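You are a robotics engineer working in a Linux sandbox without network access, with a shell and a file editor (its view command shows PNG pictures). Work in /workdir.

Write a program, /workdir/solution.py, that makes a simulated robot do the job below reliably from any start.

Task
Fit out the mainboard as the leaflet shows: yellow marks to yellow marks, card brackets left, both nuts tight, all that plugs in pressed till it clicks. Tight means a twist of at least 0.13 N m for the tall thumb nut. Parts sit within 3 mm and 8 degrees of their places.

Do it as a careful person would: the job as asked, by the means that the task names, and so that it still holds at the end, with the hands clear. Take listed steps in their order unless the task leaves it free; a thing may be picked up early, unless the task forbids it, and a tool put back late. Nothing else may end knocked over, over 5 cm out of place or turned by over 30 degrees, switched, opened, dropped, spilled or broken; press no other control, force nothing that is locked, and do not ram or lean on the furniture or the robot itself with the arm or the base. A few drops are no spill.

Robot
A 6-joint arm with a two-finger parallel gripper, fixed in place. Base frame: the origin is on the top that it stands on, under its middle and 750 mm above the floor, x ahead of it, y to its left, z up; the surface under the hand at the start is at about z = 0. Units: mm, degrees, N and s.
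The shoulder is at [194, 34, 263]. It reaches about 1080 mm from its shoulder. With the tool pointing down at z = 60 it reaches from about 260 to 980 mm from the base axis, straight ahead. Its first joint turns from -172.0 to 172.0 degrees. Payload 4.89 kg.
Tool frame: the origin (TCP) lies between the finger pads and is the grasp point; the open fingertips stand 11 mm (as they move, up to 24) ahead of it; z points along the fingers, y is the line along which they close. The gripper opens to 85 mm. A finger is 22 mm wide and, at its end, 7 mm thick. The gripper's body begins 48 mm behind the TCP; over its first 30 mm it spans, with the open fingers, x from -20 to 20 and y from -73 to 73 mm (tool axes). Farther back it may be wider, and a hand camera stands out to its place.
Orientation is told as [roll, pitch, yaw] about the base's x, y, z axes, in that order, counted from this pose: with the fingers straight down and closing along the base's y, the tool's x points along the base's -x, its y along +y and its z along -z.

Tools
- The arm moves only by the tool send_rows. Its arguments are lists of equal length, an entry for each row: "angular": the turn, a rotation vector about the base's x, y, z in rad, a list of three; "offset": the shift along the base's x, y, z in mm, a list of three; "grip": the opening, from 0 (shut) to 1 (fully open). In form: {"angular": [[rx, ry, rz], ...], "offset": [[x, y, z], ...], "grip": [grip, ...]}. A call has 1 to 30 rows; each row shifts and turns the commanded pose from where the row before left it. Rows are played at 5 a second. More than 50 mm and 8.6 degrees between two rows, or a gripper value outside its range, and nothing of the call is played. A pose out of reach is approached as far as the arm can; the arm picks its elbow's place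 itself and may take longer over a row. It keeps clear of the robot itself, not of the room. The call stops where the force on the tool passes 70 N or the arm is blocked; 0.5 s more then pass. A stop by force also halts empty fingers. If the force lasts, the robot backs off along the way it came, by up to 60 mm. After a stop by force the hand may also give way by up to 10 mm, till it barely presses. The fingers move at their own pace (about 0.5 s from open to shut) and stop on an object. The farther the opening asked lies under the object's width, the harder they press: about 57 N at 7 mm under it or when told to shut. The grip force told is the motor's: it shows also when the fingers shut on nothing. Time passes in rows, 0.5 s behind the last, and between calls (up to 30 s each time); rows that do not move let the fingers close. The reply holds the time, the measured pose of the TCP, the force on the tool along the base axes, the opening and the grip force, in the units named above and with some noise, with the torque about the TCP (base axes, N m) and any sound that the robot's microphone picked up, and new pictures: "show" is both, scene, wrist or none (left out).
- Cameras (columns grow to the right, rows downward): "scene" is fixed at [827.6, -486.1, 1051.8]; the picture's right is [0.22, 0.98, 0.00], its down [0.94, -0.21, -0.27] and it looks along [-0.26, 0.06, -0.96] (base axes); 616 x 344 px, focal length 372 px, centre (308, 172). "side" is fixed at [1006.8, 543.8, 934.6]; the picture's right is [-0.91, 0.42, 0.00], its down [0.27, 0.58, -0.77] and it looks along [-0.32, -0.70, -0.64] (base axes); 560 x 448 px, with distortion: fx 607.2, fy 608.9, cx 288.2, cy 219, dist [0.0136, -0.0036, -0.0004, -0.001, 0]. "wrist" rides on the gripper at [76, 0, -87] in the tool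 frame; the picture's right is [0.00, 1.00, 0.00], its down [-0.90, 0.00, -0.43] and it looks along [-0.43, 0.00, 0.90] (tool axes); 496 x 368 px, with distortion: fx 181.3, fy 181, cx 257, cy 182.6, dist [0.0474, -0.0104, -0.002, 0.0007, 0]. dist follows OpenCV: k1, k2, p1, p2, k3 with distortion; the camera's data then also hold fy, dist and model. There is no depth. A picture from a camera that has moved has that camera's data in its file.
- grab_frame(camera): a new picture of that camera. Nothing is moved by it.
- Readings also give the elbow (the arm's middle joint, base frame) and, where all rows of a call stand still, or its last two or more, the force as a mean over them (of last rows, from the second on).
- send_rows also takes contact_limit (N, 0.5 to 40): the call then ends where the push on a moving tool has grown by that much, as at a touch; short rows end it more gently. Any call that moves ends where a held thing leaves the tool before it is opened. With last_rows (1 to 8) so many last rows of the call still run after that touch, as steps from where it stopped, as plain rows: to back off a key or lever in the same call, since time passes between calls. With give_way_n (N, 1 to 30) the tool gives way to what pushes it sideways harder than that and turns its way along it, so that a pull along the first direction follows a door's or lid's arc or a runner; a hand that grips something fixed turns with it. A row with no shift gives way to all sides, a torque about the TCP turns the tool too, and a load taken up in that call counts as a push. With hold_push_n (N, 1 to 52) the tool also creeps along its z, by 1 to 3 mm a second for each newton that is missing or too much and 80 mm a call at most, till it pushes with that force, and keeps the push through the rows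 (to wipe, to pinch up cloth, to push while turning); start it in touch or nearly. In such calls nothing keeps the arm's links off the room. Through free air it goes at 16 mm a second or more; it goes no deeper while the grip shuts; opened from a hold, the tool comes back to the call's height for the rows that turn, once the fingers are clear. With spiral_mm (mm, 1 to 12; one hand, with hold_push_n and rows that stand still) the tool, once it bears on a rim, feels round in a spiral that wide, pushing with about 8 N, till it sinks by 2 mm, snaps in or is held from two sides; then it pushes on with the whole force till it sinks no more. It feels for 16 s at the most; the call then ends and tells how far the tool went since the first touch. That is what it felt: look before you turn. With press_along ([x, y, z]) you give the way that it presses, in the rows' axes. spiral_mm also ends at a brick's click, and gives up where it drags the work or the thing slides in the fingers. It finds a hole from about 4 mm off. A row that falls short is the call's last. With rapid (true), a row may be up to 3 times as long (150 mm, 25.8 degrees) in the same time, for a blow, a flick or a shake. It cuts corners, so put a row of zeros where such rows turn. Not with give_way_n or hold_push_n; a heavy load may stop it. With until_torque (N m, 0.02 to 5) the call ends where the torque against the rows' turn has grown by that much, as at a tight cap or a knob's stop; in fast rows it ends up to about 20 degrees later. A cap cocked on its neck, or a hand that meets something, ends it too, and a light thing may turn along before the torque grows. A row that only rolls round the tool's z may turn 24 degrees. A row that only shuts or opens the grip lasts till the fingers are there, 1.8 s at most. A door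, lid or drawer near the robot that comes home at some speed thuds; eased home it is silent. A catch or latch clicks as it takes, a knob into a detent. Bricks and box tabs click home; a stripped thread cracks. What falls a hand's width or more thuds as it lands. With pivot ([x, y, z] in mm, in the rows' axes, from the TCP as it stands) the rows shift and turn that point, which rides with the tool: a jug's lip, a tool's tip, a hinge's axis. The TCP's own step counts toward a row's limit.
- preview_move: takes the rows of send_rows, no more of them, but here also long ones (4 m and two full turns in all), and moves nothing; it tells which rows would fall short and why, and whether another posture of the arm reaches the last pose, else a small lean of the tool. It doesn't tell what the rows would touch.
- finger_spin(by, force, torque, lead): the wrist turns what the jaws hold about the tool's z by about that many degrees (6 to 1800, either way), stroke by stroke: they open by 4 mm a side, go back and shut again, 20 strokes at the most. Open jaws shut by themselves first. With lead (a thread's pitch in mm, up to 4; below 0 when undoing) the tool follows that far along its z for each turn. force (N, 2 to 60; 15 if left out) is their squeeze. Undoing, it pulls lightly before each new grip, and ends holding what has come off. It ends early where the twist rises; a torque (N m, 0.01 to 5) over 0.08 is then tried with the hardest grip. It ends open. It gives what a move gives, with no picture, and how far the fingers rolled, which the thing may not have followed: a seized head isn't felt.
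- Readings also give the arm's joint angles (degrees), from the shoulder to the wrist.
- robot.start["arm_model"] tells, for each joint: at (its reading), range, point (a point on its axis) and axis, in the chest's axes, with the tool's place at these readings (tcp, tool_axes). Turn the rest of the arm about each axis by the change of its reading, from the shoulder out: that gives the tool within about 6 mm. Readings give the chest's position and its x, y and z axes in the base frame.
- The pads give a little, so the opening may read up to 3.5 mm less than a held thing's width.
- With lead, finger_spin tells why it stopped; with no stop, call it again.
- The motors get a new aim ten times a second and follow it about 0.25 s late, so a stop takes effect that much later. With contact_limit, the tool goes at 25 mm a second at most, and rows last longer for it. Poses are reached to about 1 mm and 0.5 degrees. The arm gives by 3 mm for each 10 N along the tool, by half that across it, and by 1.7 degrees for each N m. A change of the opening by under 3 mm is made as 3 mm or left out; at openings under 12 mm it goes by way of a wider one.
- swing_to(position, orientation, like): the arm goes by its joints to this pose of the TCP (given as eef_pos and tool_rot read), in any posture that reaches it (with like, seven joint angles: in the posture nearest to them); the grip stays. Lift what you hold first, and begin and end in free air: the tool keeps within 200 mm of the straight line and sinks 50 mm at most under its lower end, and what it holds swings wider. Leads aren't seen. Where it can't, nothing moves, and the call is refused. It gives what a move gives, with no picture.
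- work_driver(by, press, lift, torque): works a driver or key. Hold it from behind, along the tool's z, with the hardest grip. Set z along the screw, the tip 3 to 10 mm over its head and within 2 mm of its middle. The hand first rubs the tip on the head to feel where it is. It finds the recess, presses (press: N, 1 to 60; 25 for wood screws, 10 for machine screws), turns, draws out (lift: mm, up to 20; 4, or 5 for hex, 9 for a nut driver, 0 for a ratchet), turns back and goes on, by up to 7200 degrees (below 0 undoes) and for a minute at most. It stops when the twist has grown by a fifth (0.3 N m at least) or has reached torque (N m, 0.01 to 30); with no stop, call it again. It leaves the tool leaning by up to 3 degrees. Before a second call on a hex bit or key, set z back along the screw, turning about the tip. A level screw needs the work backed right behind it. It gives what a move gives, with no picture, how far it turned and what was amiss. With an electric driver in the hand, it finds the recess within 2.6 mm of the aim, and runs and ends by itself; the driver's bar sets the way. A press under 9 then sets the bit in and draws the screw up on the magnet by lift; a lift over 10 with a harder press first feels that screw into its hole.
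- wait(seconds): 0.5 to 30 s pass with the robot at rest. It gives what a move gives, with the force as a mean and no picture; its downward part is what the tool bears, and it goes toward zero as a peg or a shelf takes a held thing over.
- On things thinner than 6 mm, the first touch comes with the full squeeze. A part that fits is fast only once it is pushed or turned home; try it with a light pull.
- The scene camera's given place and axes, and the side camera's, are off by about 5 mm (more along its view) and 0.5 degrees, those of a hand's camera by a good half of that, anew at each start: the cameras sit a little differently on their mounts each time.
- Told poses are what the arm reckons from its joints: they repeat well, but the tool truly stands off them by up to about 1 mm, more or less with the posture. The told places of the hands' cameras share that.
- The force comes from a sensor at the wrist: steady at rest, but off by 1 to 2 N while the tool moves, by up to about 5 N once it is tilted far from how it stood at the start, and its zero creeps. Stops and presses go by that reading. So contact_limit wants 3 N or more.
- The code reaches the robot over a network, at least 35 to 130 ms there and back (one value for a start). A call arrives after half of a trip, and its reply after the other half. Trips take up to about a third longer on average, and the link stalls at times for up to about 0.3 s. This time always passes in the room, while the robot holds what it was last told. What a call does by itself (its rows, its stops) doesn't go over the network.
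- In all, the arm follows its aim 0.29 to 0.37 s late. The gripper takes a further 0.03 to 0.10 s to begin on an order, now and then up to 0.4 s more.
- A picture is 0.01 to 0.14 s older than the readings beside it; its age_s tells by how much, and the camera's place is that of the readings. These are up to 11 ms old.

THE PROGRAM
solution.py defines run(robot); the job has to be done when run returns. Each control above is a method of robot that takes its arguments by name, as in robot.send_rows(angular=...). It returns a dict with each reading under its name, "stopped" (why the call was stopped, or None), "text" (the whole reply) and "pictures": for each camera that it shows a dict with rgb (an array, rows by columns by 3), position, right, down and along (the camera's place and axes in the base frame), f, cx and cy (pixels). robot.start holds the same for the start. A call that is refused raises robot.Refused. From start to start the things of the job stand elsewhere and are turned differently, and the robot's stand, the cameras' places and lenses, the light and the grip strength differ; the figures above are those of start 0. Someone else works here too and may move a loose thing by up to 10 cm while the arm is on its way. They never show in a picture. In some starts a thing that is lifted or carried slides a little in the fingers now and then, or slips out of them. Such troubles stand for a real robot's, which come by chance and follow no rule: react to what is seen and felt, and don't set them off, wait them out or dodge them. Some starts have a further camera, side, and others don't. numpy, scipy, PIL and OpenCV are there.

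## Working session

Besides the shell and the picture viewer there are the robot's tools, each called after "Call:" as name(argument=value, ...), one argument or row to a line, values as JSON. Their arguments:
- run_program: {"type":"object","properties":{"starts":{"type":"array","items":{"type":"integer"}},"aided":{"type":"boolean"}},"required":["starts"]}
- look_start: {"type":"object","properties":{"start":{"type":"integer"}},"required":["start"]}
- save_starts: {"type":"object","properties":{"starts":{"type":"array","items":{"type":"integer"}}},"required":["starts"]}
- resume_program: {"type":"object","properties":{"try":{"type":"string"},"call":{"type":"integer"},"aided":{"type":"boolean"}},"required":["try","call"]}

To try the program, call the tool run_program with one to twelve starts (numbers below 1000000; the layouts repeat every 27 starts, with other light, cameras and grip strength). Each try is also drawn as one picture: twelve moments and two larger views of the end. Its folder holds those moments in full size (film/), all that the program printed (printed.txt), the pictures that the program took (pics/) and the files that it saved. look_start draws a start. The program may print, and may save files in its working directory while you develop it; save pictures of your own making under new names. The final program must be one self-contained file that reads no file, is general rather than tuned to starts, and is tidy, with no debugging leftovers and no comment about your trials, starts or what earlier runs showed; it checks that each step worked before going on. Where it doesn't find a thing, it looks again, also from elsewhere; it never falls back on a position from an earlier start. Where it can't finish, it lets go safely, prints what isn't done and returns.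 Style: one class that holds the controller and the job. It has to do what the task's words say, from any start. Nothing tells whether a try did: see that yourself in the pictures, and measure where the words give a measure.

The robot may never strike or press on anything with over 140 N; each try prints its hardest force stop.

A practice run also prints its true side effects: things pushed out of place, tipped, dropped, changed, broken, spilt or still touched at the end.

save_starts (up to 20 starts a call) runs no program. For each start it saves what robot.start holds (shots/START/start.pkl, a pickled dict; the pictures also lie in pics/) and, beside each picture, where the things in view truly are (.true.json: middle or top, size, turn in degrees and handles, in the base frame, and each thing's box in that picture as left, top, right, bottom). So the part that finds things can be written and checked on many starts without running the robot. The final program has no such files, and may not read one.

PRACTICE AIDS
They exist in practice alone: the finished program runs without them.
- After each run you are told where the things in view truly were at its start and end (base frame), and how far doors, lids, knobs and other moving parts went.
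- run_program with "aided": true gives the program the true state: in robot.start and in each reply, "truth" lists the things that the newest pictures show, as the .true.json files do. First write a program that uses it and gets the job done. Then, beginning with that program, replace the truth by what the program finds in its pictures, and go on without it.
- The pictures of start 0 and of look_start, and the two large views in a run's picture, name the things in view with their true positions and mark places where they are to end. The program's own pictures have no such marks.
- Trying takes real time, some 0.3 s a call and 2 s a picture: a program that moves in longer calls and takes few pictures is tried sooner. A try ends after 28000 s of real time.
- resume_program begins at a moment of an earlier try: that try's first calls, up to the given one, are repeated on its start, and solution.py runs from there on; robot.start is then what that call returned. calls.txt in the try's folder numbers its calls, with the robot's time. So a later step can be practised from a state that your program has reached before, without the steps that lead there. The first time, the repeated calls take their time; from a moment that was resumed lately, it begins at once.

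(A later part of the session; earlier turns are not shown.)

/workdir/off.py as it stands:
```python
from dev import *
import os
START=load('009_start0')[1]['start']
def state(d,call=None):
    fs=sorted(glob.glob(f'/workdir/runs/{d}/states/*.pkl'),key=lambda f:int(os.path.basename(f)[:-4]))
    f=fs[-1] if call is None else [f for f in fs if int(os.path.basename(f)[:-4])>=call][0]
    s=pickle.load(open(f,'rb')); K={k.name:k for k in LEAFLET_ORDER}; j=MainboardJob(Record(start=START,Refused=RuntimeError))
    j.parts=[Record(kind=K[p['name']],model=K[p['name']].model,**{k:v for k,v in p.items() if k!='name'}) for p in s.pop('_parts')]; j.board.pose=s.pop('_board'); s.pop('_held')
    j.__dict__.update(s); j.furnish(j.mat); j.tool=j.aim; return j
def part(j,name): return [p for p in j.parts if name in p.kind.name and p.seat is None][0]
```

View /workdir/v/e0.png

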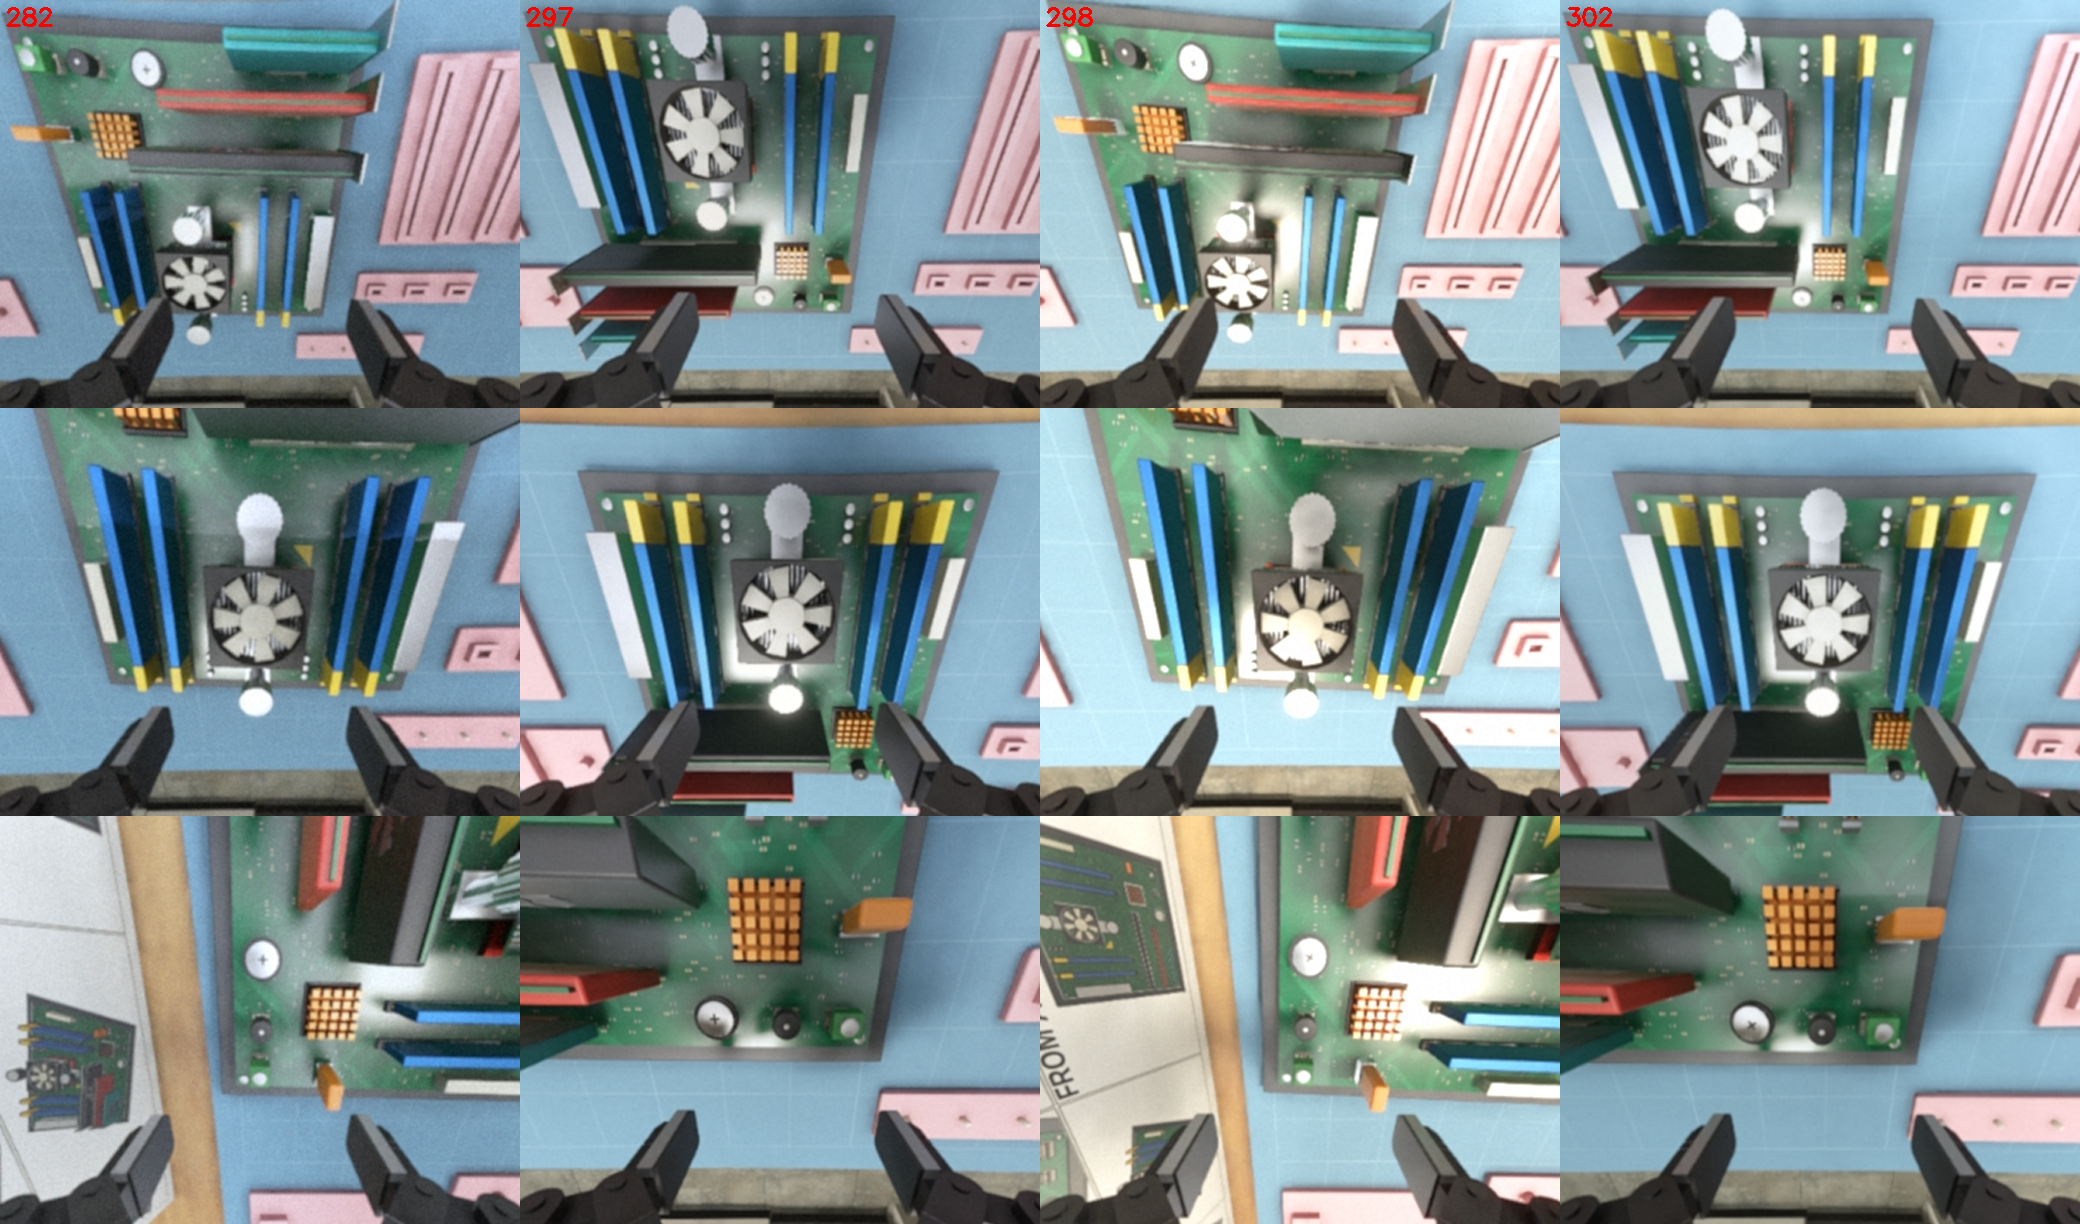

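View /workdir/v/e1.png

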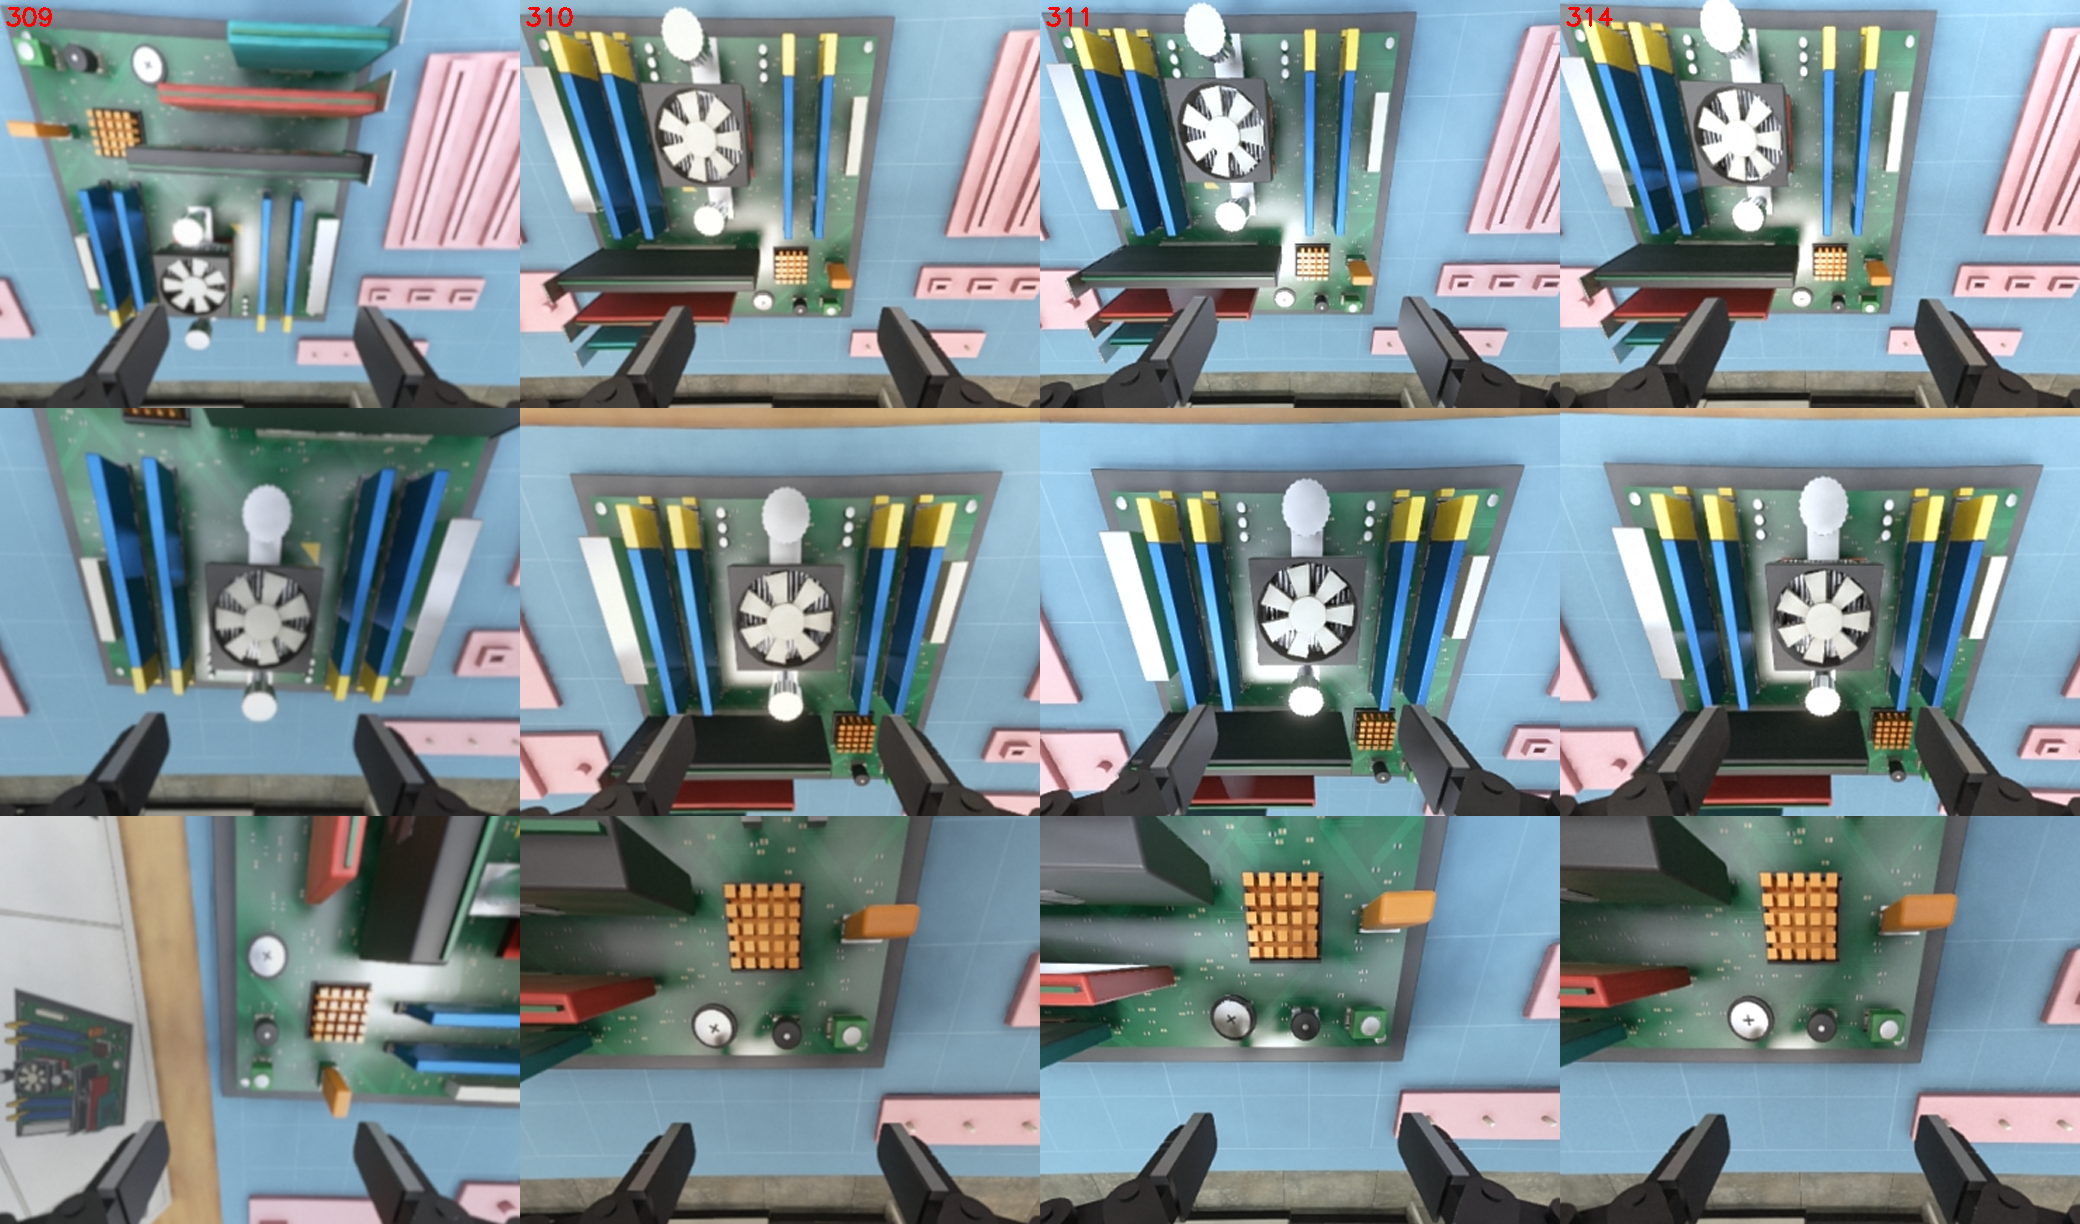

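```bash
cd /workdir; export OMP_NUM_THREADS=1; (timeout 120 python t40.py 030_start282 030_start297 030_start298 030_start302 > tmp/o1.txt 2>&1 & timeout 120 python t40.py 030_start309 030_start310 030_start311 030_start314 > tmp/o2.txt 2>&1; wait); cat tmp/o1.txt tmp/o2.txt | cut -c1-110; for r in 029_start290 029_start292 029_start294 030_start282 030_start297 030_start298 030_start302 030_start309 030_start310 030_start311 030_start314; do echo "== $r: $(tail -1 runs/$r/printed.txt)"; grep -E "Setback|come off|Looking" runs/$r/printed.txt | cut -c1-100; done; echo; grep -n -E "open\(|pickle|truth|imwrite|\.save\(|TODO|debug|start [0-9]|trial run" solution.py; grep -n -E "^(import|from|class) " solution.py; wc -l solution.py; cmp solution.py tmp/clean_030.py && echo unchanged
```

```text
030_start282 [ 485.67 -410.31   22.7 ] yaw -91.5 lean 0.0 [557]
  first 557 [-0.4  -1.11 -0.39] yaw -0.3 lean 1.1 score 0.63 merit 0.52 e 0.27 c 0.31
  many [555, 556, 558, 559, 560] [ 1.02 -0.32  0.19] yaw -0.4 lean 0.6 score 0.56 merit 0.53 e 0.29 c 0.41 res
030_start297 [ 497.31 -402.36   22.7 ] yaw 89.8 lean 0.0 [503]
  first 503 [ 0.06  1.32 -0.26] yaw -0.1 lean 0.4 score 0.75 merit 0.54 e 0.35 c 0.32
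  many [501, 502, 504, 505, 506] [-0.28  0.99  0.22] yaw -0.0 lean 0.6 score 0.60 merit 0.56 e 0.31 c 0.44 res
030_start298 [ 544.03 -363.45   22.7 ] yaw -92.6 lean 0.0 [581]
  first 581 [-0.04  0.6  -0.28] yaw 0.7 lean 0.3 score 0.58 merit 0.51 e 0.26 c 0.35
  many [579, 580, 582, 583, 584] [ 0.56  0.58 -0.15] yaw 1.0 lean 0.5 score 0.60 merit 0.55 e 0.30 c 0.39 rest
030_start302 [ 545.81 -398.84   22.7 ] yaw 89.8 lean 0.0 [500]
  first 500 [ 0.69 -1.22 -0.35] yaw 0.2 lean 1.9 score 0.68 merit 0.54 e 0.30 c 0.32
  many [498, 499, 501, 502, 503] [ 0.46 -1.93  0.47] yaw -0.0 lean 1.4 score 0.58 merit 0.54 e 0.31 c 0.38 res
030_start309 [ 485.82 -411.25   22.7 ] yaw -92.1 lean 0.0 [492]
  first 492 [ 0.11 -1.11 -0.48] yaw -0.3 lean 1.9 score 0.64 merit 0.56 e 0.31 c 0.34
  many [490, 491, 493, 494, 495] [ 0.88 -0.98  0.32] yaw -0.4 lean 0.8 score 0.58 merit 0.55 e 0.30 c 0.43 res
030_start310 [ 547.12 -399.83   22.7 ] yaw 90.0 lean 0.0 [499]
  first 499 [ 0.19  1.46 -0.27] yaw 0.1 lean 2.1 score 0.73 merit 0.49 e 0.32 c 0.28
  many [497, 498, 500, 501, 502] [0.18 1.11 0.18] yaw 0.2 lean 0.6 score 0.62 merit 0.56 e 0.32 c 0.36 rests T
030_start311 [ 496.16 -349.46   22.7 ] yaw 90.2 lean 0.0 [458]
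  first 458 [ 0.79  1.59 -0.01] yaw 0.4 lean 0.7 score 0.78 merit 0.56 e 0.36 c 0.35
  many [456, 457, 459, 460, 461] [1.44 1.37 0.22] yaw 0.1 lean 0.7 score 0.67 merit 0.60 e 0.33 c 0.43 rests T
030_start314 [ 494.49 -449.91   22.7 ] yaw 89.6 lean 0.0 [491]
  first 491 [ 0.34 -1.85  0.18] yaw -0.0 lean 0.8 score 0.74 merit 0.52 e 0.27 c 0.31
  many [489, 490, 492, 493, 494] [-0.49 -1.74  0.72] yaw -0.2 lean 1.9 score 0.60 merit 0.54 e 0.28 c 0.41 res
== 029_start290: The mainboard is fitted out.
Setback with the memory stick: stopped in row 3: the held thing left the tool; the commanded pose is
Setback with the power switch: it is not where it was.
== 029_start292: The mainboard is fitted out.
Setback with the memory stick: stopped in row 13: the held thing left the tool; the commanded pose i
Setback with the memory stick: the grip has the wrong width.
Setback with the memory stick: the grip has the wrong width.
== 029_start294: The mainboard is fitted out.
Setback with the chipset cooler: stopped in row 5: the held thing left the tool; the commanded pose 
Setback with the boot stick: it is not home.
Setback with the power switch: stopped in row 8: the held thing left the tool; the commanded pose is
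Setback with the power switch: stopped in row 19: the held thing left the tool; the commanded pose i
== 030_start282: The mainboard is fitted out.
Setback with the chipset cooler: stopped in row 13: the held thing left the tool; the commanded pose
Setback with the power switch: it is not where it was.
Setback with the sound card: stopped in row 3: the held thing left the tool; the commanded pose is n
== 030_start297: The mainboard is fitted out.
== 030_start298: The mainboard is fitted out.
Setback with the boot stick: it is not home.
== 030_start302: The mainboard is fitted out.
== 030_start309: The mainboard is fitted out.
== 030_start310: The mainboard is fitted out.
Setback with the power switch: it is not where it was.
Setback with the power switch: it left the fingers.
== 030_start311: The mainboard is fitted out.
== 030_start314: The mainboard is fitted out.

1408:    def is_open(self, path):
1424:        if self.is_open(self.line(start, goal, 15, HAND_LENGTH)):
1428:            if self.is_open([first] + self.line(first, last, 15, HAND_LENGTH)):
7:from collections import namedtuple
8:from contextlib import suppress
9:from functools import lru_cache
10:from itertools import compress, count as counting, islice, product
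11:from types import SimpleNamespace as Record
13:import cv2
14:import numpy as np
15:from scipy import ndimage, optimize
16:from scipy.spatial import cKDTree
17:from scipy.spatial.transform import Rotation
1261:class Setback(Exception):
1265:class MainboardJob:
2345 solution.py
unchanged
```

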